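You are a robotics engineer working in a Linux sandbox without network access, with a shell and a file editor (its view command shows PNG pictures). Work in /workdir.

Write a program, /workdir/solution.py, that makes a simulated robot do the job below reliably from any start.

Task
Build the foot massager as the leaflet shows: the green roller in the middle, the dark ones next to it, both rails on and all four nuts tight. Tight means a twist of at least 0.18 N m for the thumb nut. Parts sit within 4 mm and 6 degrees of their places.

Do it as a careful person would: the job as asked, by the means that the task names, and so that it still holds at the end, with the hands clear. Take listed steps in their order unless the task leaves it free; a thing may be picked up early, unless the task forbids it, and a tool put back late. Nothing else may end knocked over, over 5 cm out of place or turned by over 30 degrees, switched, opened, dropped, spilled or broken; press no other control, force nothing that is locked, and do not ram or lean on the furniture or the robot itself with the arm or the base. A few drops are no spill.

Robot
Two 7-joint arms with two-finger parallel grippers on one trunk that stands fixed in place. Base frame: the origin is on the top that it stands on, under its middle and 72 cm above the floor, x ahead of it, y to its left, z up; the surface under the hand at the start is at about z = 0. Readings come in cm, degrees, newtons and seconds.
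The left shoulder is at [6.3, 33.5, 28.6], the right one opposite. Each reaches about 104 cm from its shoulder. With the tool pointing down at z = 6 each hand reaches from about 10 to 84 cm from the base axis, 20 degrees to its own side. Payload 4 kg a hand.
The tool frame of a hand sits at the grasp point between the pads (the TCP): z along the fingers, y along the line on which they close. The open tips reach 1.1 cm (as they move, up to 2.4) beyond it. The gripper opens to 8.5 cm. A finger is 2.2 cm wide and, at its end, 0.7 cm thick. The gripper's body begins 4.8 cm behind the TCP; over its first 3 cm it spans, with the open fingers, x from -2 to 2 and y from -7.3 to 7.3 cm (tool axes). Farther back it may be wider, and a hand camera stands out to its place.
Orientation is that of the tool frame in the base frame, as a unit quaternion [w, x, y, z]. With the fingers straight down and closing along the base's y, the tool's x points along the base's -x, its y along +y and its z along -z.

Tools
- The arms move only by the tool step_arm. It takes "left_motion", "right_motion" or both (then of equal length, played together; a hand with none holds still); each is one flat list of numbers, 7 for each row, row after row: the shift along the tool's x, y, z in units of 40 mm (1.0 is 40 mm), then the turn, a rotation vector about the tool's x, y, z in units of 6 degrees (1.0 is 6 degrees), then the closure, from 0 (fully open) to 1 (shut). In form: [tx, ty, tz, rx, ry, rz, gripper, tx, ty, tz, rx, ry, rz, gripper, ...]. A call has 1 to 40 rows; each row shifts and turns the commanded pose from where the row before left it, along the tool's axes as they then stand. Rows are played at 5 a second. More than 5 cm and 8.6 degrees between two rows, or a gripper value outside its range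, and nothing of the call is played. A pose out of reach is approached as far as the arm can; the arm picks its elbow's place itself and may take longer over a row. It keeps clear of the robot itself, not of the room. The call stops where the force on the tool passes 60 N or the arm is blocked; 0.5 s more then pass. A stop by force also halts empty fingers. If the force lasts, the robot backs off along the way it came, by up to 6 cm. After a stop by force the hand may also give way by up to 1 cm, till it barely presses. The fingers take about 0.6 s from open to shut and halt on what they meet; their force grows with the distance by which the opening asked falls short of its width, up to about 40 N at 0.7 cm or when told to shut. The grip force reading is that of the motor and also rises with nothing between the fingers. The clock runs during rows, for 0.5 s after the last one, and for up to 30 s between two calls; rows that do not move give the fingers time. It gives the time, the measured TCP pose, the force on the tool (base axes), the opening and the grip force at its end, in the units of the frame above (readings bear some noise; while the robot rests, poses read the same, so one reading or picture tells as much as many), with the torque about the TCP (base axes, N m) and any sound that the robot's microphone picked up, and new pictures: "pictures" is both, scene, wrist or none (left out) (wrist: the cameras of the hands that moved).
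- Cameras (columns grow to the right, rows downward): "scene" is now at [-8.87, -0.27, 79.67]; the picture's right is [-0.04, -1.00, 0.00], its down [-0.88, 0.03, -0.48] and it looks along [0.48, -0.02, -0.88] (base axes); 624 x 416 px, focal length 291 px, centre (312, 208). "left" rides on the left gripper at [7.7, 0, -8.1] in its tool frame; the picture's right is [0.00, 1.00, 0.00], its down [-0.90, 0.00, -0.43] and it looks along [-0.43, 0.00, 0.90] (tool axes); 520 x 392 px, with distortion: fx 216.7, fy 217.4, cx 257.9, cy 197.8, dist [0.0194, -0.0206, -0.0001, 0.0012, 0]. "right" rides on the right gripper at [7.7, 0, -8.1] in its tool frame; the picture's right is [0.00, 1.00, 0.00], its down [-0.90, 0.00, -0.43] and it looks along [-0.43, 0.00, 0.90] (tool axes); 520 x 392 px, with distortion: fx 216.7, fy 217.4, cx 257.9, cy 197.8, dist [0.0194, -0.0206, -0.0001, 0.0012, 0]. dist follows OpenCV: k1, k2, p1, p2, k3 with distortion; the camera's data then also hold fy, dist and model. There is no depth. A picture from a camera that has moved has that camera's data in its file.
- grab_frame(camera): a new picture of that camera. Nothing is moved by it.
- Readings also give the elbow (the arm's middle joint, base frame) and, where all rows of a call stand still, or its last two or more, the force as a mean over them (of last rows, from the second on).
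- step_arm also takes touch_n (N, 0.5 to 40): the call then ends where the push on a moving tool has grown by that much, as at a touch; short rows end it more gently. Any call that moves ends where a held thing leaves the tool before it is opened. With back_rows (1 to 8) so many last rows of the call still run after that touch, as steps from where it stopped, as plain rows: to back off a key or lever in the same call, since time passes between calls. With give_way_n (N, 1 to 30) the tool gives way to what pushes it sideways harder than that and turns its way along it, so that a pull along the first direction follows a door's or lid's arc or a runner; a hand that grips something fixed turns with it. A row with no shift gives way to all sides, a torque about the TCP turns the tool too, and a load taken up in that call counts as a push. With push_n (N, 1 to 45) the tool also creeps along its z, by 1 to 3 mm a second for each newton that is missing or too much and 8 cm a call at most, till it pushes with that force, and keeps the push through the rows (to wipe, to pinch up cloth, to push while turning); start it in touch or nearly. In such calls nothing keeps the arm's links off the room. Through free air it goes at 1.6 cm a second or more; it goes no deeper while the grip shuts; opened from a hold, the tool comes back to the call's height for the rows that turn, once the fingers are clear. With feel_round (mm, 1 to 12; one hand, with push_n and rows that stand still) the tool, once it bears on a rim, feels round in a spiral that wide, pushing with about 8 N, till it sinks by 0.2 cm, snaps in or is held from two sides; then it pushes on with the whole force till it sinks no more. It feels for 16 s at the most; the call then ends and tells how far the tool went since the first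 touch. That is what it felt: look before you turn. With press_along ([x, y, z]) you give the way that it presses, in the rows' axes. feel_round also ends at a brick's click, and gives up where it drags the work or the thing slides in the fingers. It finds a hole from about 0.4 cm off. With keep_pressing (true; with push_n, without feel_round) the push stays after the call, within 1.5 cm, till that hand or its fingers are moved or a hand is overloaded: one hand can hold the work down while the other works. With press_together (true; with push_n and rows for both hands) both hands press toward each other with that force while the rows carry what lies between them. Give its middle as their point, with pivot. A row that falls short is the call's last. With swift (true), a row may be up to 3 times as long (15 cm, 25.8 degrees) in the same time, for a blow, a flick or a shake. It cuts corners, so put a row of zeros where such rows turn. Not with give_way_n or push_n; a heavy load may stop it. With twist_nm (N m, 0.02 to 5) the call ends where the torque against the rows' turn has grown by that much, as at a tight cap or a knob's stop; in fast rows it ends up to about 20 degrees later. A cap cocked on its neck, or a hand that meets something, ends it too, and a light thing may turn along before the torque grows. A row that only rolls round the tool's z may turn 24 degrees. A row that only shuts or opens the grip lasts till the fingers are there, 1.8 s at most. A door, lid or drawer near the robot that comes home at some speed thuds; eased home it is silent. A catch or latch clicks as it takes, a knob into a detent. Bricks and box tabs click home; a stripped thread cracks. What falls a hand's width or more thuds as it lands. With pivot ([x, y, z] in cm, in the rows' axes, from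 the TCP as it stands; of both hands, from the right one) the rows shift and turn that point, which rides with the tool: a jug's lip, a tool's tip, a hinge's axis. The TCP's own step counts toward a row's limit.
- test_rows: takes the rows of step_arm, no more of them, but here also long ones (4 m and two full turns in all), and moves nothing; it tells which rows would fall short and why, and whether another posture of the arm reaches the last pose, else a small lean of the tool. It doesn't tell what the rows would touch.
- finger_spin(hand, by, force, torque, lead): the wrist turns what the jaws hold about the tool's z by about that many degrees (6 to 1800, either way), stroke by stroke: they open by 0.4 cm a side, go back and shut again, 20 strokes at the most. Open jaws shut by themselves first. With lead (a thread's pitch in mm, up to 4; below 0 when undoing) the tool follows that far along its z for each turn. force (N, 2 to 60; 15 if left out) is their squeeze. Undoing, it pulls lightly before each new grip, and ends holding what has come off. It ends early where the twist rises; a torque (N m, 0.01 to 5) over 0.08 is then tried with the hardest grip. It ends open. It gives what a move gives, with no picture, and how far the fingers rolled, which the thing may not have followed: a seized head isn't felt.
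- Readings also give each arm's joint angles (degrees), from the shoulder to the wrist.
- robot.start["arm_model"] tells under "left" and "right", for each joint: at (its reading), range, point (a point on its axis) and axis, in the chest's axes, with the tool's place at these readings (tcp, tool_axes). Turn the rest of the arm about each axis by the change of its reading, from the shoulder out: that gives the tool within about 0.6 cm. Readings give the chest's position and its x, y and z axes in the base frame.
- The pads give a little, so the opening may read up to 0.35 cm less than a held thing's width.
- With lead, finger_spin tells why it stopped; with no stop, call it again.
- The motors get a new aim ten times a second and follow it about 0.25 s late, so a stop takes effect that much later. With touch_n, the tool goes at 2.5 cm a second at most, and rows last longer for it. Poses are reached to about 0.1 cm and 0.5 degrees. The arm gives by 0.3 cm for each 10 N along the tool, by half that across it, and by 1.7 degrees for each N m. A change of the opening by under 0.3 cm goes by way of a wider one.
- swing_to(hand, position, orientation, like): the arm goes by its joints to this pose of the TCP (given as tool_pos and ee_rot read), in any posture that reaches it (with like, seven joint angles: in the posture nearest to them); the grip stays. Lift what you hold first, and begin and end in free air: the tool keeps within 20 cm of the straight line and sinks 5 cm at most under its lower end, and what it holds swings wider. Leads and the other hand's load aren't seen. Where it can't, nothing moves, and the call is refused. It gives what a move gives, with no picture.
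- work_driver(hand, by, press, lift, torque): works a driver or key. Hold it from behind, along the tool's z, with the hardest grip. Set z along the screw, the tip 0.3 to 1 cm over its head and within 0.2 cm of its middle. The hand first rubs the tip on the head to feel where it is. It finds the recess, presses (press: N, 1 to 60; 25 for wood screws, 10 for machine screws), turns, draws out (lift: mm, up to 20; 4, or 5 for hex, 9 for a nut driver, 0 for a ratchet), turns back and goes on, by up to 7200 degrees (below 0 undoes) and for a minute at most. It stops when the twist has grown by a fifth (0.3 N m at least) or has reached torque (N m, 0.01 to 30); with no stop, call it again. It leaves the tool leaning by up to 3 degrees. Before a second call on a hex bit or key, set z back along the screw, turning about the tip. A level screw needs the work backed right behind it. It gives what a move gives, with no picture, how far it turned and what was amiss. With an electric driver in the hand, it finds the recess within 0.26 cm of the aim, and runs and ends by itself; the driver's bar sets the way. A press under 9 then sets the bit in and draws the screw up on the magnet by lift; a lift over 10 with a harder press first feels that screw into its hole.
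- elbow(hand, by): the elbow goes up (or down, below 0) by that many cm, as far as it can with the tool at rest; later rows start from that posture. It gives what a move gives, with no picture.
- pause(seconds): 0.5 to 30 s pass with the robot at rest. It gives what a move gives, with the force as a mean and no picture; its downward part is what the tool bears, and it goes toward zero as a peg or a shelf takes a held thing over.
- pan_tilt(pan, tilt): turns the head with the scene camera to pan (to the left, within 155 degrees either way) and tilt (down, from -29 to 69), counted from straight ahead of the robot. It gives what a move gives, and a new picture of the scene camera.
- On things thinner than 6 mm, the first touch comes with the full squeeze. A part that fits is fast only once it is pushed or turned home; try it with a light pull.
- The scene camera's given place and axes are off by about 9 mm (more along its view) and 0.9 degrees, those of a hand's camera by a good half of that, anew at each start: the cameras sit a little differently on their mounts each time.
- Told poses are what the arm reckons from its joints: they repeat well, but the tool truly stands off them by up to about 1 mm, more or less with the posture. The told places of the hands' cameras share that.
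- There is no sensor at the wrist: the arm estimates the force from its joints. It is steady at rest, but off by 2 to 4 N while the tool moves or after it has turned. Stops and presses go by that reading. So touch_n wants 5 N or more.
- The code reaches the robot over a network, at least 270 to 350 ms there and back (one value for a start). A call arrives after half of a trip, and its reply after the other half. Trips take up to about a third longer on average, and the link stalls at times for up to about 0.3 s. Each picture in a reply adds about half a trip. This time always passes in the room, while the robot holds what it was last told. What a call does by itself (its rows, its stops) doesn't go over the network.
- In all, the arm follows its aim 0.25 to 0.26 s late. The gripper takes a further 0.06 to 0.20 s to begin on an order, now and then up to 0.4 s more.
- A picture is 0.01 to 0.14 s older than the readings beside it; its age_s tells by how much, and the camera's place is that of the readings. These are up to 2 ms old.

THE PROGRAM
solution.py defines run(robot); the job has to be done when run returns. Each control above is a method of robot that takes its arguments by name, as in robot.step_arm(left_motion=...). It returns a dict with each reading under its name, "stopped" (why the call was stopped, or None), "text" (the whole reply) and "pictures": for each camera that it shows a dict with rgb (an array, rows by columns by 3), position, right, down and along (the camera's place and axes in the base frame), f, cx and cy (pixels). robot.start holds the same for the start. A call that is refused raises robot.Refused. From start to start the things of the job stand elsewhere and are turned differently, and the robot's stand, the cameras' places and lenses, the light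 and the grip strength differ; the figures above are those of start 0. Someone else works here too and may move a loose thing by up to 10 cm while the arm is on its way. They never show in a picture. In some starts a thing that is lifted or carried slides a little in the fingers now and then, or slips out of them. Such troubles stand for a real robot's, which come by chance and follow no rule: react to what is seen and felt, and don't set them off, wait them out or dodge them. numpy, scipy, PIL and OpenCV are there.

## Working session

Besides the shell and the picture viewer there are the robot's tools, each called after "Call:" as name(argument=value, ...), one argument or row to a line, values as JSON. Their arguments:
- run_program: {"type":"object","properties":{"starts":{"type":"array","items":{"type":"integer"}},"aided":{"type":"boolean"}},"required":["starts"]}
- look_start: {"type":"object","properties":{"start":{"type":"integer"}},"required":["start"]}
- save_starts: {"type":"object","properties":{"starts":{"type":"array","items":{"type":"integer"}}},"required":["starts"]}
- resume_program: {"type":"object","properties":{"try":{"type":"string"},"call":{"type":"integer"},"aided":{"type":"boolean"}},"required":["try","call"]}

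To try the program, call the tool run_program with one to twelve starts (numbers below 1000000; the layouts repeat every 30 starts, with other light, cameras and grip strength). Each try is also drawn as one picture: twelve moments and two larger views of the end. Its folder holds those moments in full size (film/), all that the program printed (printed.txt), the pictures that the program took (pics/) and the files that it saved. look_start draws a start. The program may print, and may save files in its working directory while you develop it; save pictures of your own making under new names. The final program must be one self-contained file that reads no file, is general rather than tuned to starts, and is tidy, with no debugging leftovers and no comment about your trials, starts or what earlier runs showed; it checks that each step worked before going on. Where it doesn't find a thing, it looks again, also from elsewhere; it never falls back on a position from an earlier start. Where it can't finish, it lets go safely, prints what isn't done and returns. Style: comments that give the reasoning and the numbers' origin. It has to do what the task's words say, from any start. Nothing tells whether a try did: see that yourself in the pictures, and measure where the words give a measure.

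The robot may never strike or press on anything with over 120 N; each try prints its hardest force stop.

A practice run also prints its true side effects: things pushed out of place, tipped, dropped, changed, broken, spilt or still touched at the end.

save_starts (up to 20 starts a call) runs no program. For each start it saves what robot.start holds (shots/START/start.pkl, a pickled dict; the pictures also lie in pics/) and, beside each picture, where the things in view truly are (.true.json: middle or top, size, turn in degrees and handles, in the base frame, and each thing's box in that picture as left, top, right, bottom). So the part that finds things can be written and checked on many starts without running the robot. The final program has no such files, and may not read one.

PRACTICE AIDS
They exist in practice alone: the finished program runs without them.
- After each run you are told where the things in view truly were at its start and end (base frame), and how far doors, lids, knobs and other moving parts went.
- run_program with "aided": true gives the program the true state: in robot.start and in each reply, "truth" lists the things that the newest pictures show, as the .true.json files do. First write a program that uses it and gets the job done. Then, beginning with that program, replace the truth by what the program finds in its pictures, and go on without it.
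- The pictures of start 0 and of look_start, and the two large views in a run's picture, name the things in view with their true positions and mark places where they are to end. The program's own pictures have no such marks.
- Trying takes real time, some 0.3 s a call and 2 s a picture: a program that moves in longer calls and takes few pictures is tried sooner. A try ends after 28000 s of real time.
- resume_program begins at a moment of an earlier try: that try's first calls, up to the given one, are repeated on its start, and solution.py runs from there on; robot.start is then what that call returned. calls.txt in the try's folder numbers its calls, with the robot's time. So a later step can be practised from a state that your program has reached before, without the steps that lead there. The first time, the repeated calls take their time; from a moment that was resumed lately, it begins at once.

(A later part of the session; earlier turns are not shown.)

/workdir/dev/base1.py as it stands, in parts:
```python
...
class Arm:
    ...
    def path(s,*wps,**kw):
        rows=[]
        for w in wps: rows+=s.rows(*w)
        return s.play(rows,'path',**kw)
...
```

```bash
cd /workdir; cat > dev/lm.py <<'EOF'
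import sys,pickle,cv2,numpy as np
def load(run): return pickle.load(open(f'runs/{run}/log.pkl','rb'))
def mont(ims,cols,out='v/a.png',sc=1,labels=None):
    o=[]
    for i,im in enumerate(ims):
        im=np.ascontiguousarray(im[:,:,::-1]) if im.ndim==3 else cv2.cvtColor(im,cv2.COLOR_GRAY2BGR)
        if sc!=1: im=cv2.resize(im,None,fx=sc,fy=sc,interpolation=cv2.INTER_CUBIC if sc>1 else cv2.INTER_AREA)
        if labels: cv2.putText(im,str(labels[i]),(3,14),0,0.45,(0,255,255),1)
        o.append(im)
    H=max(i.shape[0] for i in o);W=max(i.shape[1] for i in o)
    o=[cv2.copyMakeBorder(i,0,H-i.shape[0],0,W-i.shape[1],0) for i in o]
    while len(o)%cols: o.append(np.zeros_like(o[0]))
    cv2.imwrite(out,np.vstack([np.hstack(o[i:i+cols]) for i in range(0,len(o),cols)]))
EOF
python - <<'EOF'
import sys; sys.path.insert(0,'dev')
from lm import *
ims=[];lb=[]
for s in (1,2,4,6,15,19,25,28):
    L=load(f'014_start{s}')
    for e in L:
        if e['name']=='park' and (e['hand']=='right' or s in (1,4,19,28)): ims.append(e['pic']['rgb'][::-1,::-1]); lb.append(f"{s} {e['hand']}")
mont(ims,4,labels=lb,sc=0.92)
EOF
```

```text
(no output)
```

View /workdir/v/a.png

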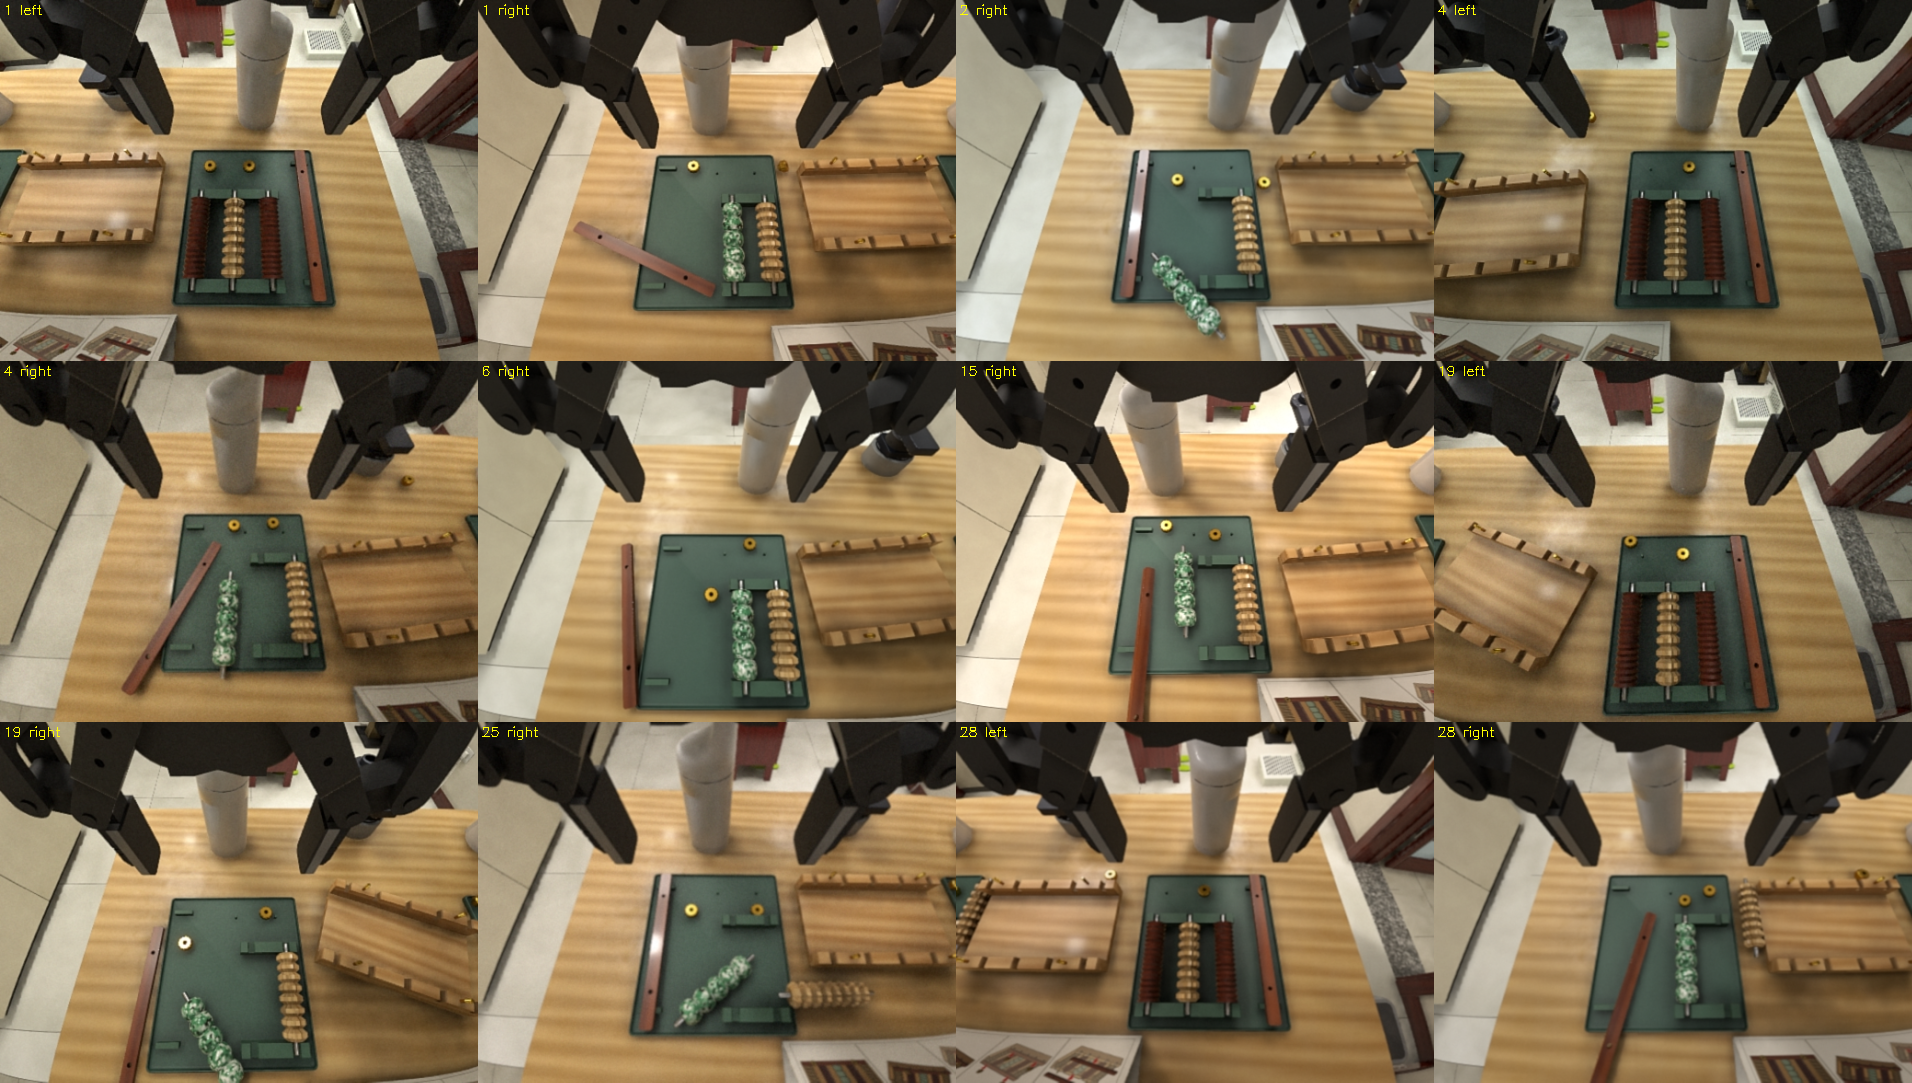

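```bash
cd /workdir; ls; ls dev runs; cat dev/collect.py; cat dev/v0.py; cat dev/lm.py
```

```text
dev
layouts.txt
pics
runs
shots
solution.py
start0
v
dev:
base0.py
base1.py
cal0.npy
cal0.py
collect.py
lm.py
mont.py
v0.py

runs:
002_start1
004_start0
005_start0
006_start0
007_start0
008_start0
009_start0
010_start0
011_start0
012_start0
014_start1
014_start11
014_start15
014_start19
014_start2
014_start23
014_start24
014_start25
014_start28
014_start3
014_start4
014_start6
import numpy as np, cv2, pickle, os, time
from scipy.spatial.transform import Rotation as Rot
np.set_printoptions(precision=2,suppress=True,linewidth=200)
import builtins
LOG=open('log.txt','w')
def print(*a): builtins.print(*a,file=LOG,flush=True)
def q2R(q): return Rot.from_quat([q[1],q[2],q[3],q[0]]).as_matrix()
DOWN=np.diag([-1.,1,-1])
def rv(v): return Rot.from_rotvec(v,degrees=True).as_matrix()
def rz(a): return rv([0,0,a])
def wrap(a): return (a+180)%360-180
def tip(w): return 1.1-4.4+np.sqrt(5.749**2-(3.7-(8.51-w)/2)**2)
def cl(w): return float(np.clip(1-w/8.51,0,1))
def split(R):
    ax=np.cross([0,0,-1.],R[:,2]); s=np.linalg.norm(ax); t=ax/max(s,1e-9)*np.degrees(np.arctan2(s,-R[2,2]))
    M=rv(-t)@R@DOWN
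    return np.degrees(np.arctan2(M[1,0],M[0,0])),t
def join(yaw,t=np.zeros(3)): return rv(t)@rz(yaw)@DOWN
class Arm:
    def __init__(s,robot,h):
        s.r=robot; s.h=h; s.last=robot.start; s.p,s.R=s.pose(); s.g=0.
        s.sh=np.array([6.3,33.5 if h=='left' else -33.5,28.6]); s.side=np.sign(s.sh[1])
    def pose(s): return np.array(s.last[s.h+'_tool_pos']),q2R(s.last[s.h+'_ee_rot'])
    def az(s,p,R):
        w=p-30.95*R[:,2]-s.sh; return np.degrees(np.arctan2(w[1],w[0]))
    def roll(s,p,R): return wrap(split(R)[0]-s.az(p,R)+180)
    def rows(s,p1,R1,w=None,step=4.5):
        p0,R0=s.p,s.R; p1=np.array(p1,float)
        y0,t0=split(R0); y1,t1=split(R1)
        j=-s.side*s.last[s.h+'_joint angles'][6]; j0=j+wrap(s.roll(p0,R0)-j)
        dy=s.roll(p1,R1)-j0+s.az(p1,R1)-s.az(p0,R0)
        n=max(1,int(np.ceil(max(np.linalg.norm(p1-p0)/step,np.hypot(dy,np.linalg.norm(t1-t0))/8.3))))
        if w is not None: s.g=cl(w)
        out=[]
        for i in range(1,n+1):
            u=i/n; p=p0+u*(p1-p0); R=join(y0+u*dy,t0+u*(t1-t0))
            d=p-30.95*R[:,2]-s.sh; need=25.5**2-d[0]**2-d[1]**2
            if need>0: p[2]+=max(0,np.sqrt(need)-d[2])
            m=int(np.ceil(np.linalg.norm(p-s.p)/4.9+1e-9)); pa,Ra=s.p,s.R; r=Rot.from_matrix(Ra.T@R).as_rotvec(degrees=True)
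            for k in range(m):
                out.append(list(s.R.T@(p-pa)/m/4)+list(r/m/6)+[s.g]); s.R=s.R@rv(r/m)
            s.p,s.R=p,R
        return out
class Bot:
    def __init__(s,robot):
        s.r=robot; s.a={h:Arm(robot,h) for h in ('left','right')}; s.log=[]
    def play(s,name=None,**rows):
        n=max(map(len,rows.values()))+(1 if name else 0)
        rows={h:r+[[0,0,0,0,0,0,s.a[h].g]]*(n-len(r)) for h,r in rows.items()}
        for i in range(0,n,40):
            kw={'pictures':'wrist'} if name and i+40>=n else {}
            r=s.r.step_arm(**{h+'_motion':[float(v) for q in R[i:i+40] for v in q] for h,R in rows.items()},**kw)
            for a in s.a.values(): a.last=r
        for h in rows:
            a=s.a[h]; q,Q=a.pose()
            print(name,h,a.p,'err',q-a.p,'t',r['clock'],r['stopped'],'j',r[h+'_joint angles'],r[h+'_elbow'],'nom %.0f'%a.roll(a.p,a.R),[(k,v) for k,v in r.items() if 'reach' in k],'real %.0f'%(time.time()%10000))
            if name: s.log.append({'name':name,'hand':h,'pic':r['pictures'][h],'truth':r.get('truth'),'cmd':(a.p,a.R),'w':r[h+'_gripper_width'],'pose':(r[h+'_tool_pos'],r[h+'_ee_rot'])})
            if np.linalg.norm(q-a.p)>.5: a.p,a.R=q,Q
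        return r
def run(robot):
    b=Bot(robot); L,R=b.a['left'],b.a['right']
    r=b.play('survey',**{a.h:a.rows([33,27*a.side,30],join(180)) for a in (L,R)})
    T=r['truth']; fr=[t for t in T if 'frame' in t['name']][0]; O=np.array(fr['centre'])*[1,1,0]
    park=lambda a:a.rows([33,O[1]+30*a.side,30],join(180),w=8.51)
    b.play('park',**{a.h:park(a) for a in (L,R)})
    for a in (L,R):
        az=a.az(O,DOWN)
        for i,(j,z,off) in enumerate(((110,17,[0,5]),(20,11,[0,-3]),(-70,16,[0,-4]))):
            Q=join(az+180-j*a.side)
            b.play(f'cal{i}',**{a.h:a.rows(O+[0,off[1]*a.side,z]-3*Q[:,0],Q)})
        for t in T:
            c=np.array(t['centre']); n=t['name']
            if 'tray' in n or not any(k in n for k in('roller','rail','nut')) or (c[1]-O[1])*a.side<0: continue
            if a is L and ((c[2]==2.9 and abs(c[1]-O[1]-25)>5.6) or ('nut' in n and c[1]-O[1]>27)): continue
            ys=[t['yaw'],t['yaw']+180] if 'nut' not in n else [a.az(c,DOWN)+180]
            Q=min((join(y) for y in ys),key=lambda Q:abs(a.roll(c,Q)))
            lat=Q[:,1]*(1 if Q[:,1]@(O+[5,0,0]-c)>0 else -1)
            b.play(f'A {n} {c.tolist()}',**{a.h:a.rows(c*[1,1,0]+[0,0,16]+8*lat-3*Q[:,0],Q,w=8.51)})
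            b.play(f'B {n} {c.tolist()}',**{a.h:a.rows(c+[0,0,8.5],Q,w=6)})
            b.play(**{a.h:a.rows(a.p*[1,1,0]+[0,0,max(15,a.p[2])],Q)})
        b.play(**{a.h:park(a)})
    r=robot.test_rows(right_motion=[0,0,6,0,0,0,0, 4,0,0,0,0,0,0]); r.pop('truth',0); print(r)
    pickle.dump(b.log,open('log.pkl','wb'))
import numpy as np, cv2, pickle, glob
from scipy.spatial.transform import Rotation as Rot
np.set_printoptions(precision=3,suppress=True,linewidth=200)
def rz(a): return Rot.from_euler('z',a,degrees=True).as_matrix()
class V:
    def __init__(s,f):
        d=pickle.load(open(f,'rb')); p=d['pic']; s.name=f; s.d=d
        s.rgb=p['rgb']; s.img=p['rgb'].astype(np.float32)
        s.p0=np.array(p['position']); s.R0=Rot.from_matrix(np.array([p['right'],p['down'],p['along']]).T).as_matrix()
        s.f=np.array([p['f'],p.get('fy',p['f'])]); s.c=np.array([p['cx'],p['cy']]); s.k=np.array(p.get('dist',np.zeros(5)))
        s.set(np.zeros(6))
    def set(s,m):
        s.p=s.p0+s.R0@m[:3]; s.R=s.R0@Rot.from_rotvec(np.radians(m[3:])).as_matrix()
    def proj(s,P):
        C=(P-s.p)@s.R; z=np.maximum(C[...,2],1e-3); x=C[...,0]/z;y=C[...,1]/z; r2=np.minimum(x*x+y*y,3.0)
        k1,k2,p1,p2,k3=s.k; g=1+k1*r2+k2*r2*r2+k3*r2**3
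        return np.stack([x*g+2*p1*x*y+p2*(r2+2*x*x), y*g+p1*(r2+2*y*y)+2*p2*x*y],-1)*s.f+s.c
    def rect(s,O,A,B,ra,rb,res):
        a=np.arange(*ra,res);b=np.arange(*rb,res)
        P=O+a[None,:,None]*A+b[:,None,None]*B
        uv=s.proj(P).astype(np.float32)
        return cv2.remap(s.rgb,uv[...,0],uv[...,1],cv2.INTER_CUBIC)
def grid(im,ra,rb,res):
    im=im[:,:,::-1].copy()
    for a in range(int(np.ceil(ra[0])),int(ra[1])+1):
        x=int(round((a-ra[0])/res)); cv2.line(im,(x,0),(x,8),(255,0,0),1); cv2.putText(im,str(a),(x-5,20),0,0.35,(255,0,0),1)
    for b in range(int(np.ceil(rb[0])),int(rb[1])+1):
        y=int(round((b-rb[0])/res)); cv2.line(im,(0,y),(8,y),(255,0,0),1); cv2.putText(im,str(b),(10,y+3),0,0.35,(255,0,0),1)
    return im
from scipy.optimize import least_squares
from scipy import ndimage as ndi
def sample(img,uv):
    return cv2.remap(img,uv[...,0].astype(np.float32),uv[...,1].astype(np.float32),cv2.INTER_CUBIC,borderMode=cv2.BORDER_REPLICATE)
def edges(v,P,T,reach,feat=None):
    uv=v.proj(P); t=v.proj(P+0.05*T)-uv; t/=np.linalg.norm(t,axis=1,keepdims=True)+1e-9; n=t[:,::-1]*[1,-1]
    s=np.arange(-reach-1,reach+1.01,0.25)
    img=v.feat if feat is None else feat
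    prof=sum(sample(img,uv[:,None]+s[None,:,None]*n[:,None]+k*t[:,None]) for k in (-1,0,1))/3
    if prof.ndim==2: prof=prof[...,None]
    g=np.linalg.norm(ndi.gaussian_filter1d(prof,2,axis=1,order=1),axis=2)*4
    w=np.exp(-0.5*(s/reach*1.2)**2)
    pk=(g[:,1:-1]>=g[:,:-2])&(g[:,1:-1]>=g[:,2:])
    sc=np.where(pk,(g*w)[:,1:-1],0); sc[:,:3]=0; sc[:,-3:]=0
    i=sc.argmax(1)+1; r=np.arange(len(P))
    a,b,c=g[r,i-1],g[r,i],g[r,i+1]
    d=s[i]+0.25*0.5*(a-c)/np.minimum(a-2*b+c,-1e-9)
    ok=(sc.max(1)>0)&(np.linalg.norm((uv-v.c)/v.f,axis=1)<1.3)&(uv.min(1)>4)&(uv[:,0]<515)&(uv[:,1]<387)&(((P-v.p)@v.R[:,2])>2)
    return uv+d[:,None]*n,n,np.where(ok,b,0)
def seg(a,b,step):
    a,b=np.array(a,float),np.array(b,float); L=np.linalg.norm(b-a); n=max(1,int(round(L/step)))
    return a+(b-a)*((np.arange(n)+.5)/n)[:,None],np.tile((b-a)/L,(n,1))
def segn(a,b,n):
    a,b=np.array(a,float),np.array(b,float); L=np.linalg.norm(b-a)
    return a+(b-a)*((np.arange(n)+.5)/n)[:,None],np.tile((b-a)/L,(n,1))
def draw(v,P,sc=3,col=(0,255,0),im=None):
    if im is None: im=cv2.resize(v.rgb[:,:,::-1],None,fx=sc,fy=sc,interpolation=cv2.INTER_CUBIC)
    for u in v.proj(P):
        u=(u+.5)*sc-.5
        if abs(u).max()<5000: cv2.circle(im,(int(round(u[0])),int(round(u[1]))),1,col,-1)
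    return im
import sys,pickle,cv2,numpy as np
def load(run): return pickle.load(open(f'runs/{run}/log.pkl','rb'))
def mont(ims,cols,out='v/a.png',sc=1,labels=None):
    o=[]
    for i,im in enumerate(ims):
        im=np.ascontiguousarray(im[:,:,::-1]) if im.ndim==3 else cv2.cvtColor(im,cv2.COLOR_GRAY2BGR)
        if sc!=1: im=cv2.resize(im,None,fx=sc,fy=sc,interpolation=cv2.INTER_CUBIC if sc>1 else cv2.INTER_AREA)
        if labels: cv2.putText(im,str(labels[i]),(3,14),0,0.45,(0,255,255),1)
        o.append(im)
    H=max(i.shape[0] for i in o);W=max(i.shape[1] for i in o)
    o=[cv2.copyMakeBorder(i,0,H-i.shape[0],0,W-i.shape[1],0) for i in o]
    while len(o)%cols: o.append(np.zeros_like(o[0]))
    cv2.imwrite(out,np.vstack([np.hstack(o[i:i+cols]) for i in range(0,len(o),cols)]))
```

```bash
cd /workdir; cat dev/cal0.py; head -c 3500 layouts.txt; ls shots/0 shots/0/pics; cat shots/0/pics/000_scene.true.json | head -c 2500
```

```text
import sys; sys.path.insert(0,'dev')
from v0 import *
R='runs/005_start0/'
views=[V(f) for f in sorted(glob.glob(R+'f[01]*.pkl'))]+[V(f) for f in sorted(glob.glob(R+'l[01]*.pkl'))]
for v in views:
    L=np.log(v.img+8); v.feat=np.dstack([L.mean(2),1.5*(L[...,0]-L[...,2])]); v.h=int('/l' in v.name)
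    dark=cv2.dilate((cv2.morphologyEx((v.img.max(2)<62).astype(np.uint8),cv2.MORPH_OPEN,np.ones((9,9))))*(np.arange(392)[:,None]>235).astype(np.uint8),np.ones((31,31))); v.dark=dark
names='x y z yaw H Wo Wi pitch a L sx sy sr st'.split()
x=np.r_[36.3,3.3,0,-86,4.75,8.3,6.5,5.6,.6,13.5,8.4,7.4,.3,6.9,np.zeros(12),np.zeros(6*len(views))]
def model(x,cam):
    X,Y,Z,yaw,H,Wo,Wi,pi,a,L,sx,sy,sr,st=x[:14]
    F=rz(yaw);O=np.array([X,Y,Z]); c=(cam-O)@F
    S=[]
    cuts=[-L]+[k*pi+s*a for k in range(-2,3) for s in (-1,1)]+[L]
    for s in (-1,1):
        for i in range(6):
            u0,u1=cuts[2*i],cuts[2*i+1]
            for w in (Wo,Wi): S.append(segn([u0+.2,s*w,H],[u1-.2,s*w,H],3 if i in(0,5) else 8))
        for u in cuts: S.append(segn([u,s*(Wi+.2),H],[u,s*(Wo-.2),H],4))
        for t in (-1,1):
            b=np.array([t*sx,s*sy,0]); d=(c-b)*[1,1,0]; d/=np.linalg.norm(d); e=np.array([-d[1],d[0],0])
            for k in (-1,1): S.append(segn(b+k*sr*e+[0,0,H+.1],b+k*sr*e+[0,0,6.6],6))
    P=np.vstack([s[0] for s in S]);T=np.vstack([s[1] for s in S])
    return P@F.T+O,T@F.T
def setv(x,i):
    v=views[i]; v.set(x[14+6*v.h:20+6*v.h]+x[26+6*i:32+6*i])
def run(x,reach,free,fs):
    obs=[]
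    for i,v in enumerate(views):
        setv(x,i); P,T=model(x,v.p); q,n,w=edges(v,P,T,reach)
        qi=np.clip(q.astype(int),0,[519,391]); w[v.dark[qi[:,1],qi[:,0]]>0]=0
        obs.append((q,n,np.clip((w-0.01)/0.05,0,1)))
    def res(x,idx=None):
        out=[]
        for i,v in enumerate(views):
            if idx is not None and i!=idx: continue
            setv(x,i); q,n,w=obs[i]; out.append(((v.proj(model(x,v.p)[0])-q)*n).sum(1)*w)
        return np.concatenate(out)
    for it in range(4):
        r=res(x); N=len(r)//len(views); J=np.zeros((len(r),len(x)))
        for j in free:
            y=x.copy(); y[j]+=1e-4
            if j<26: J[:,j]=(res(y)-r)/1e-4
            else:
                i=(j-26)//6; J[i*N:(i+1)*N,j]=(res(y,i)-r[i*N:(i+1)*N])/1e-4
        w=1/(1+(r/fs)**2)
        pr=np.zeros(len(x)); pr[26:]=np.tile([1/.1]*3+[1/.2]*3,len(views))**2
        A=(J.T*w)@J+np.diag(pr+1e-6); g=(J.T*w)@r+pr*x
        x=x.copy(); x[free]-=np.linalg.solve(A[np.ix_(free,free)],g[free])
    r=res(x); W=np.concatenate([o[2] for o in obs])
    print(reach,'med',np.median(abs(r[W>.5])),dict(zip(names,np.round(x[:14],3).tolist())),x[14:20],x[20:26])
    return x
base=[0,1,3]+list(range(14,26))
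for reach in (10,8,6,5,4): x=run(x,reach,base,reach/4)
for reach in (4,3,3): x=run(x,reach,base+list(range(4,13)),reach/5)
for reach in (3,2,2,2): x=run(x,reach,base+list(range(4,13))+list(range(26,len(x))),reach/5)
for i,v in enumerate(views): print(v.name,x[26+6*i:32+6*i])
np.save('dev/cal0.npy',x)
ims=[]
for i in (0,7,14,16):
    setv(x,i); ims.append(draw(views[i],model(x,views[i].p)[0],2)[::-1,::-1])
cv2.imwrite('v/a.png',np.vstack([np.hstack(ims[:2]),np.hstack(ims[2:])]))
== 0 [46.34, 42.27, 30.06] [45.37, -7.61, 27.97] [-2.2, 61.3] [-0.02, -0.01, 28.57] 290.8 216.7
    massager frame [36.3, 3.3, 3.5] [27.0, 16.6, 6.9] -86.0 0 [0.0, 6.9]
    ribbed roller  [40.0, 39.4, 2.9] [3.4, 16.2, 3.4] -90.0 0 [1.2, 4.6]
    toothed roller [40.0, 33.2, 2.9] [3.4, 16.2, 3.4] -90.0 0 [1.2, 4.6]
    ribbed roller  [40.0, 27.0, 2.9] [3.4, 16.2, 3.4] -90.0 0 [1.2, 4.6]
    cover rail     [36.0, 46.5, 2.2] [27.0, 2.0, 0.9] 0.0 0 [1.7, 2.6]
    toothed roller [40.0, -17.0, 2.9] [3.4, 16.2, 3.4] -90.0 0 [1.2, 4.6]
    jade roller    [40.0, -23.2, 2.9] [3.4, 16.2, 3.4] -90.0 0 [1.2, 4.6]
    cover rail     [34.5, -40.5, 1.5] [27.0, 2.0, 0.9] -22.0 5 [0.0, 3.0]
    thumb nut      [26.0, 28.0, 1.4] [2.6, 2.6, 1.8] -90.0 0 [0.5, 2.3]
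    thumb nut      [26.0, 36.0, 1.4] [2.6, 2.6, 1.8] -90.0 0 [0.5, 2.3]
    thumb nut      [26.0, -18.0, 1.4] [2.6, 2.6, 1.8] -90.0 0 [0.5, 2.3]
    thumb nut      [26.8, -23.6, 1.4] [2.6, 2.6, 1.8] -131.0 0 [0.5, 2.3]
    foot massager  [60.9, 5.0, 13.3] [42.0, 19.3, 26.5] -90.0 0 [0.0, 26.5]
== 1 [53.0, 32.59, 28.52] [36.21, -10.16, 35.54] [0.1, 58.2] [-0.02, -0.0, 28.58] 267.1 216.7
    massager frame [28.1, -0.1, 3.5] [27.0, 16.6, 6.9] -88.0 0 [0.0, 6.9]
    ribbed roller  [35.0, 34.4, 2.9] [3.4, 16.2, 3.4] -90.0 0 [1.2, 4.6]
    toothed roller [35.0, 28.2, 2.9] [3.4, 16.2, 3.4] -90.0 0 [1.2, 4.6]
    ribbed roller  [35.0, 22.0, 2.9] [3.4, 16.2, 3.4] -90.0 0 [1.2, 4.6]
    cover rail     [31.0, 41.5, 2.2] [27.0, 2.0, 0.9] 0.0 0 [1.7, 2.6]
    toothed roller [35.0, -22.0, 2.9] [3.4, 16.2, 3.4] -90.0 0 [1.2, 4.6]
    jade roller    [35.0, -28.2, 2.9] [3.4, 16.2, 3.4] -90.0 0 [1.2, 4.6]
    cover rail     [37.6, -44.0, 1.5] [27.0, 2.0, 0.9] -113.0 3 [0.5, 2.6]
    thumb nut      [21.0, 23.0, 1.4] [2.6, 2.6, 1.8] -90.0 0 [0.5, 2.3]
    thumb nut      [21.0, 31.0, 1.4] [2.6, 2.6, 1.8] -90.0 0 [0.5, 2.3]
    thumb nut      [19.6, -16.8, 1.1] [2.6, 2.6, 1.8] 124.0 52 [-0.8, 3.0]
    thumb nut      [19.9, -36.0, 1.4] [2.6, 2.6, 1.8] -16.0 0 [0.5, 2.3]
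== 2 [44.22, 12.6, 24.94] [44.86, -30.66, 29.52] [-8.7, 59.2] [0.0, -0.01, 28.56] 247.7 216.7
    massager frame [28.5, -10.0, 3.5] [27.0, 16.6, 6.9] -90.0 0 [0.0, 6.9]
    ribbed roller  [35.0, 24.4, 2.9] [3.4, 16.2, 3.4] -90.0 0 [1.2, 4.6]
    toothed roller [35.0, 18.2, 2.9] [3.4, 16.2, 3.4] -90.0 0 [1.2, 4.6]
    ribbed roller  [35.0, 12.0, 2.9] [3.4, 16.2, 3.4] -90.0 0 [1.2, 4.6]
    cover rail     [31.0, 31.5, 2.2] [27.0, 2.0, 0.9] 0.0 0 [1.7, 2.6]
    toothed roller [35.0, -32.0, 2.9] [3.4, 16.2, 3.4] -90.0 0 [1.2, 4.6]
    jade roller    [43.9, -42.4, 2.7] [3.4, 16.2, 3.4] -45.0 8 [0.2, 5.2]
    cover rail     [31.0, -51.5, 2.2] [27.0, 2.0, 0.9] 0.0 0 [1.7, 2.6]
    thumb nut      [21.0, 13.0, 1.4] [2.6, 2.6, 1.8] -90.0 0 [0.5, 2.3]
    thumb nut      [21.0, 21.0, 1.4] [2.6, 2.6, 1.8] -90.0 0 [0.5, 2.3]
    thumb nut      [24.8, -26.8, 0.9] [2.6, 2.6, 1.8] -72.0 0 [0.0, 1.8]
    thumb nut      [24.3, -44.3, 1.4] [2.6, 2.6, 1.8] -176.0 0 [0.5, 2.3]
== 3 [46.13, 28.95, 29.0] [44.42, -11.81, 30.78] [0.1, 61.8] [0.0, 0.01, 28.59] 249.3 216.7
    massager frame [27.1, -0.6, 3.5] [27.0, 16.6, 6.9] -82.0 0 [0.0, 6.9]
    ribbed roller  [35.0, 34.4, 2.9] [3.4, 16.2, 3.4] -90.0 0 [1.2, 4.6]
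    toothed roller [35.0, 28.2, 2.9] [3.4, 16.2, 3.4] -90.0 0 [1.2, 4.6]
    ribbed roller  [35.0, 22.0, 2.9] [3.4, 16.2, 3.4] -90.0 0 [1.2, 4.6]
    cover rail     [24.5, 43.3, 1.8] [27.0, 2.0, 0.9] 173.0 24 [0.5, 3.2]
    toothed roller [35.0, -22.0, 2.9] [3.4, 16.2, shots/0:
pics
start.pkl

shots/0/pics:
000_left.json
000_left.png
000_left.true.json
000_right.json
000_right.png
000_right.true.json
000_scene.json
000_scene.png
000_scene.true.json
{"time_s": 0.0, "things": [{"name": "massager frame", "centre": [36.3, 3.3, 3.5], "size": [27.0, 16.6, 6.9], "yaw": -86.0, "tilt": 0, "foot_top_z": [0.0, 6.9], "box": [243, 176, 339, 239]}, {"name": "ribbed roller", "centre": [40.0, 39.4, 2.9], "size": [3.4, 16.2, 3.4], "yaw": -90.0, "tilt": 0, "foot_top_z": [1.2, 4.6], "box": [160, 176, 181, 223]}, {"name": "toothed roller", "centre": [40.0, 33.2, 2.9], "size": [3.4, 16.2, 3.4], "yaw": -90.0, "tilt": 0, "foot_top_z": [1.2, 4.6], "box": [182, 176, 201, 222]}, {"name": "ribbed roller", "centre": [40.0, 27.0, 2.9], "size": [3.4, 16.2, 3.4], "yaw": -90.0, "tilt": 0, "foot_top_z": [1.2, 4.6], "box": [203, 175, 221, 222]}, {"name": "cover rail", "centre": [36.0, 46.5, 2.2], "size": [27.0, 2.0, 0.9], "yaw": 0.0, "tilt": 0, "foot_top_z": [1.7, 2.6], "box": [129, 174, 159, 255]}, {"name": "toothed roller", "centre": [40.0, -17.0, 2.9], "size": [3.4, 16.2, 3.4], "yaw": -90.0, "tilt": 0, "foot_top_z": [1.2, 4.6], "box": [349, 173, 365, 218]}, {"name": "jade roller", "centre": [40.0, -23.2, 2.9], "size": [3.4, 16.2, 3.4], "yaw": -90.0, "tilt": 0, "foot_top_z": [1.2, 4.6], "box": [368, 172, 385, 218]}, {"name": "cover rail", "centre": [34.5, -40.5, 1.5], "size": [27.0, 2.0, 0.9], "yaw": -22.0, "tilt": 5, "foot_top_z": [0.0, 3.0], "box": [425, 177, 443, 250]}, {"name": "thumb nut", "centre":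 [26.0, 28.0, 1.4], "size": [2.6, 2.6, 1.8], "yaw": -90.0, "tilt": 0, "foot_top_z": [0.5, 2.3], "box": [198, 237, 208, 247]}, {"name": "thumb nut", "centre": [26.0, 36.0, 1.4], "size": [2.6, 2.6, 1.8], "yaw": -90.0, "tilt": 0, "foot_top_z": [0.5, 2.3], "box": [169, 238, 180, 247]}, {"name": "thumb nut", "centre": [26.0, -18.0, 1.4], "size": [2.6, 2.6, 1.8], "yaw": -90.0, "tilt": 0, "foot_top_z": [0.5, 2.3], "box": [360, 233, 369, 243]}, {"name": "thumb nut", "centre": [26.8, -23.6, 1.4], "size": [2.6, 2.6, 1.8], "yaw": -131.0, "tilt": 0, "foot_top_z": [0.5, 2.3], "box": [379, 230, 388, 240]}, {"name": "rubber bands drawer", "centre": [67.7, 0.4, 30.4], "handles": [[61.0, 0.4, 30.0]], "moves": "slides", "axis": [-1.0, 0.0, 0.0], "now": 0.0, "shut_open": [0.0, 9.0], "box": [279, 52, 313, 75]}, {"name": "spare batteries drawer", "centre": [67.7, -8.8, 37.0], "handles": [[61.0, -8.8, 36.6]], "moves": "slides", "axis": [-1.0, 0.0, 0.0], "now": 0.0, "shut_open": [0.0, 9.0], "box": [315, 25, 319, 51]}, {"name": "hose washers drawer", "centre": [67.7, 0.4, 37.0], "handles": [[61.0, 0.4, 36.6]], "moves": "slides", "axis": [-1.0, 0.0, 0.0], "
```

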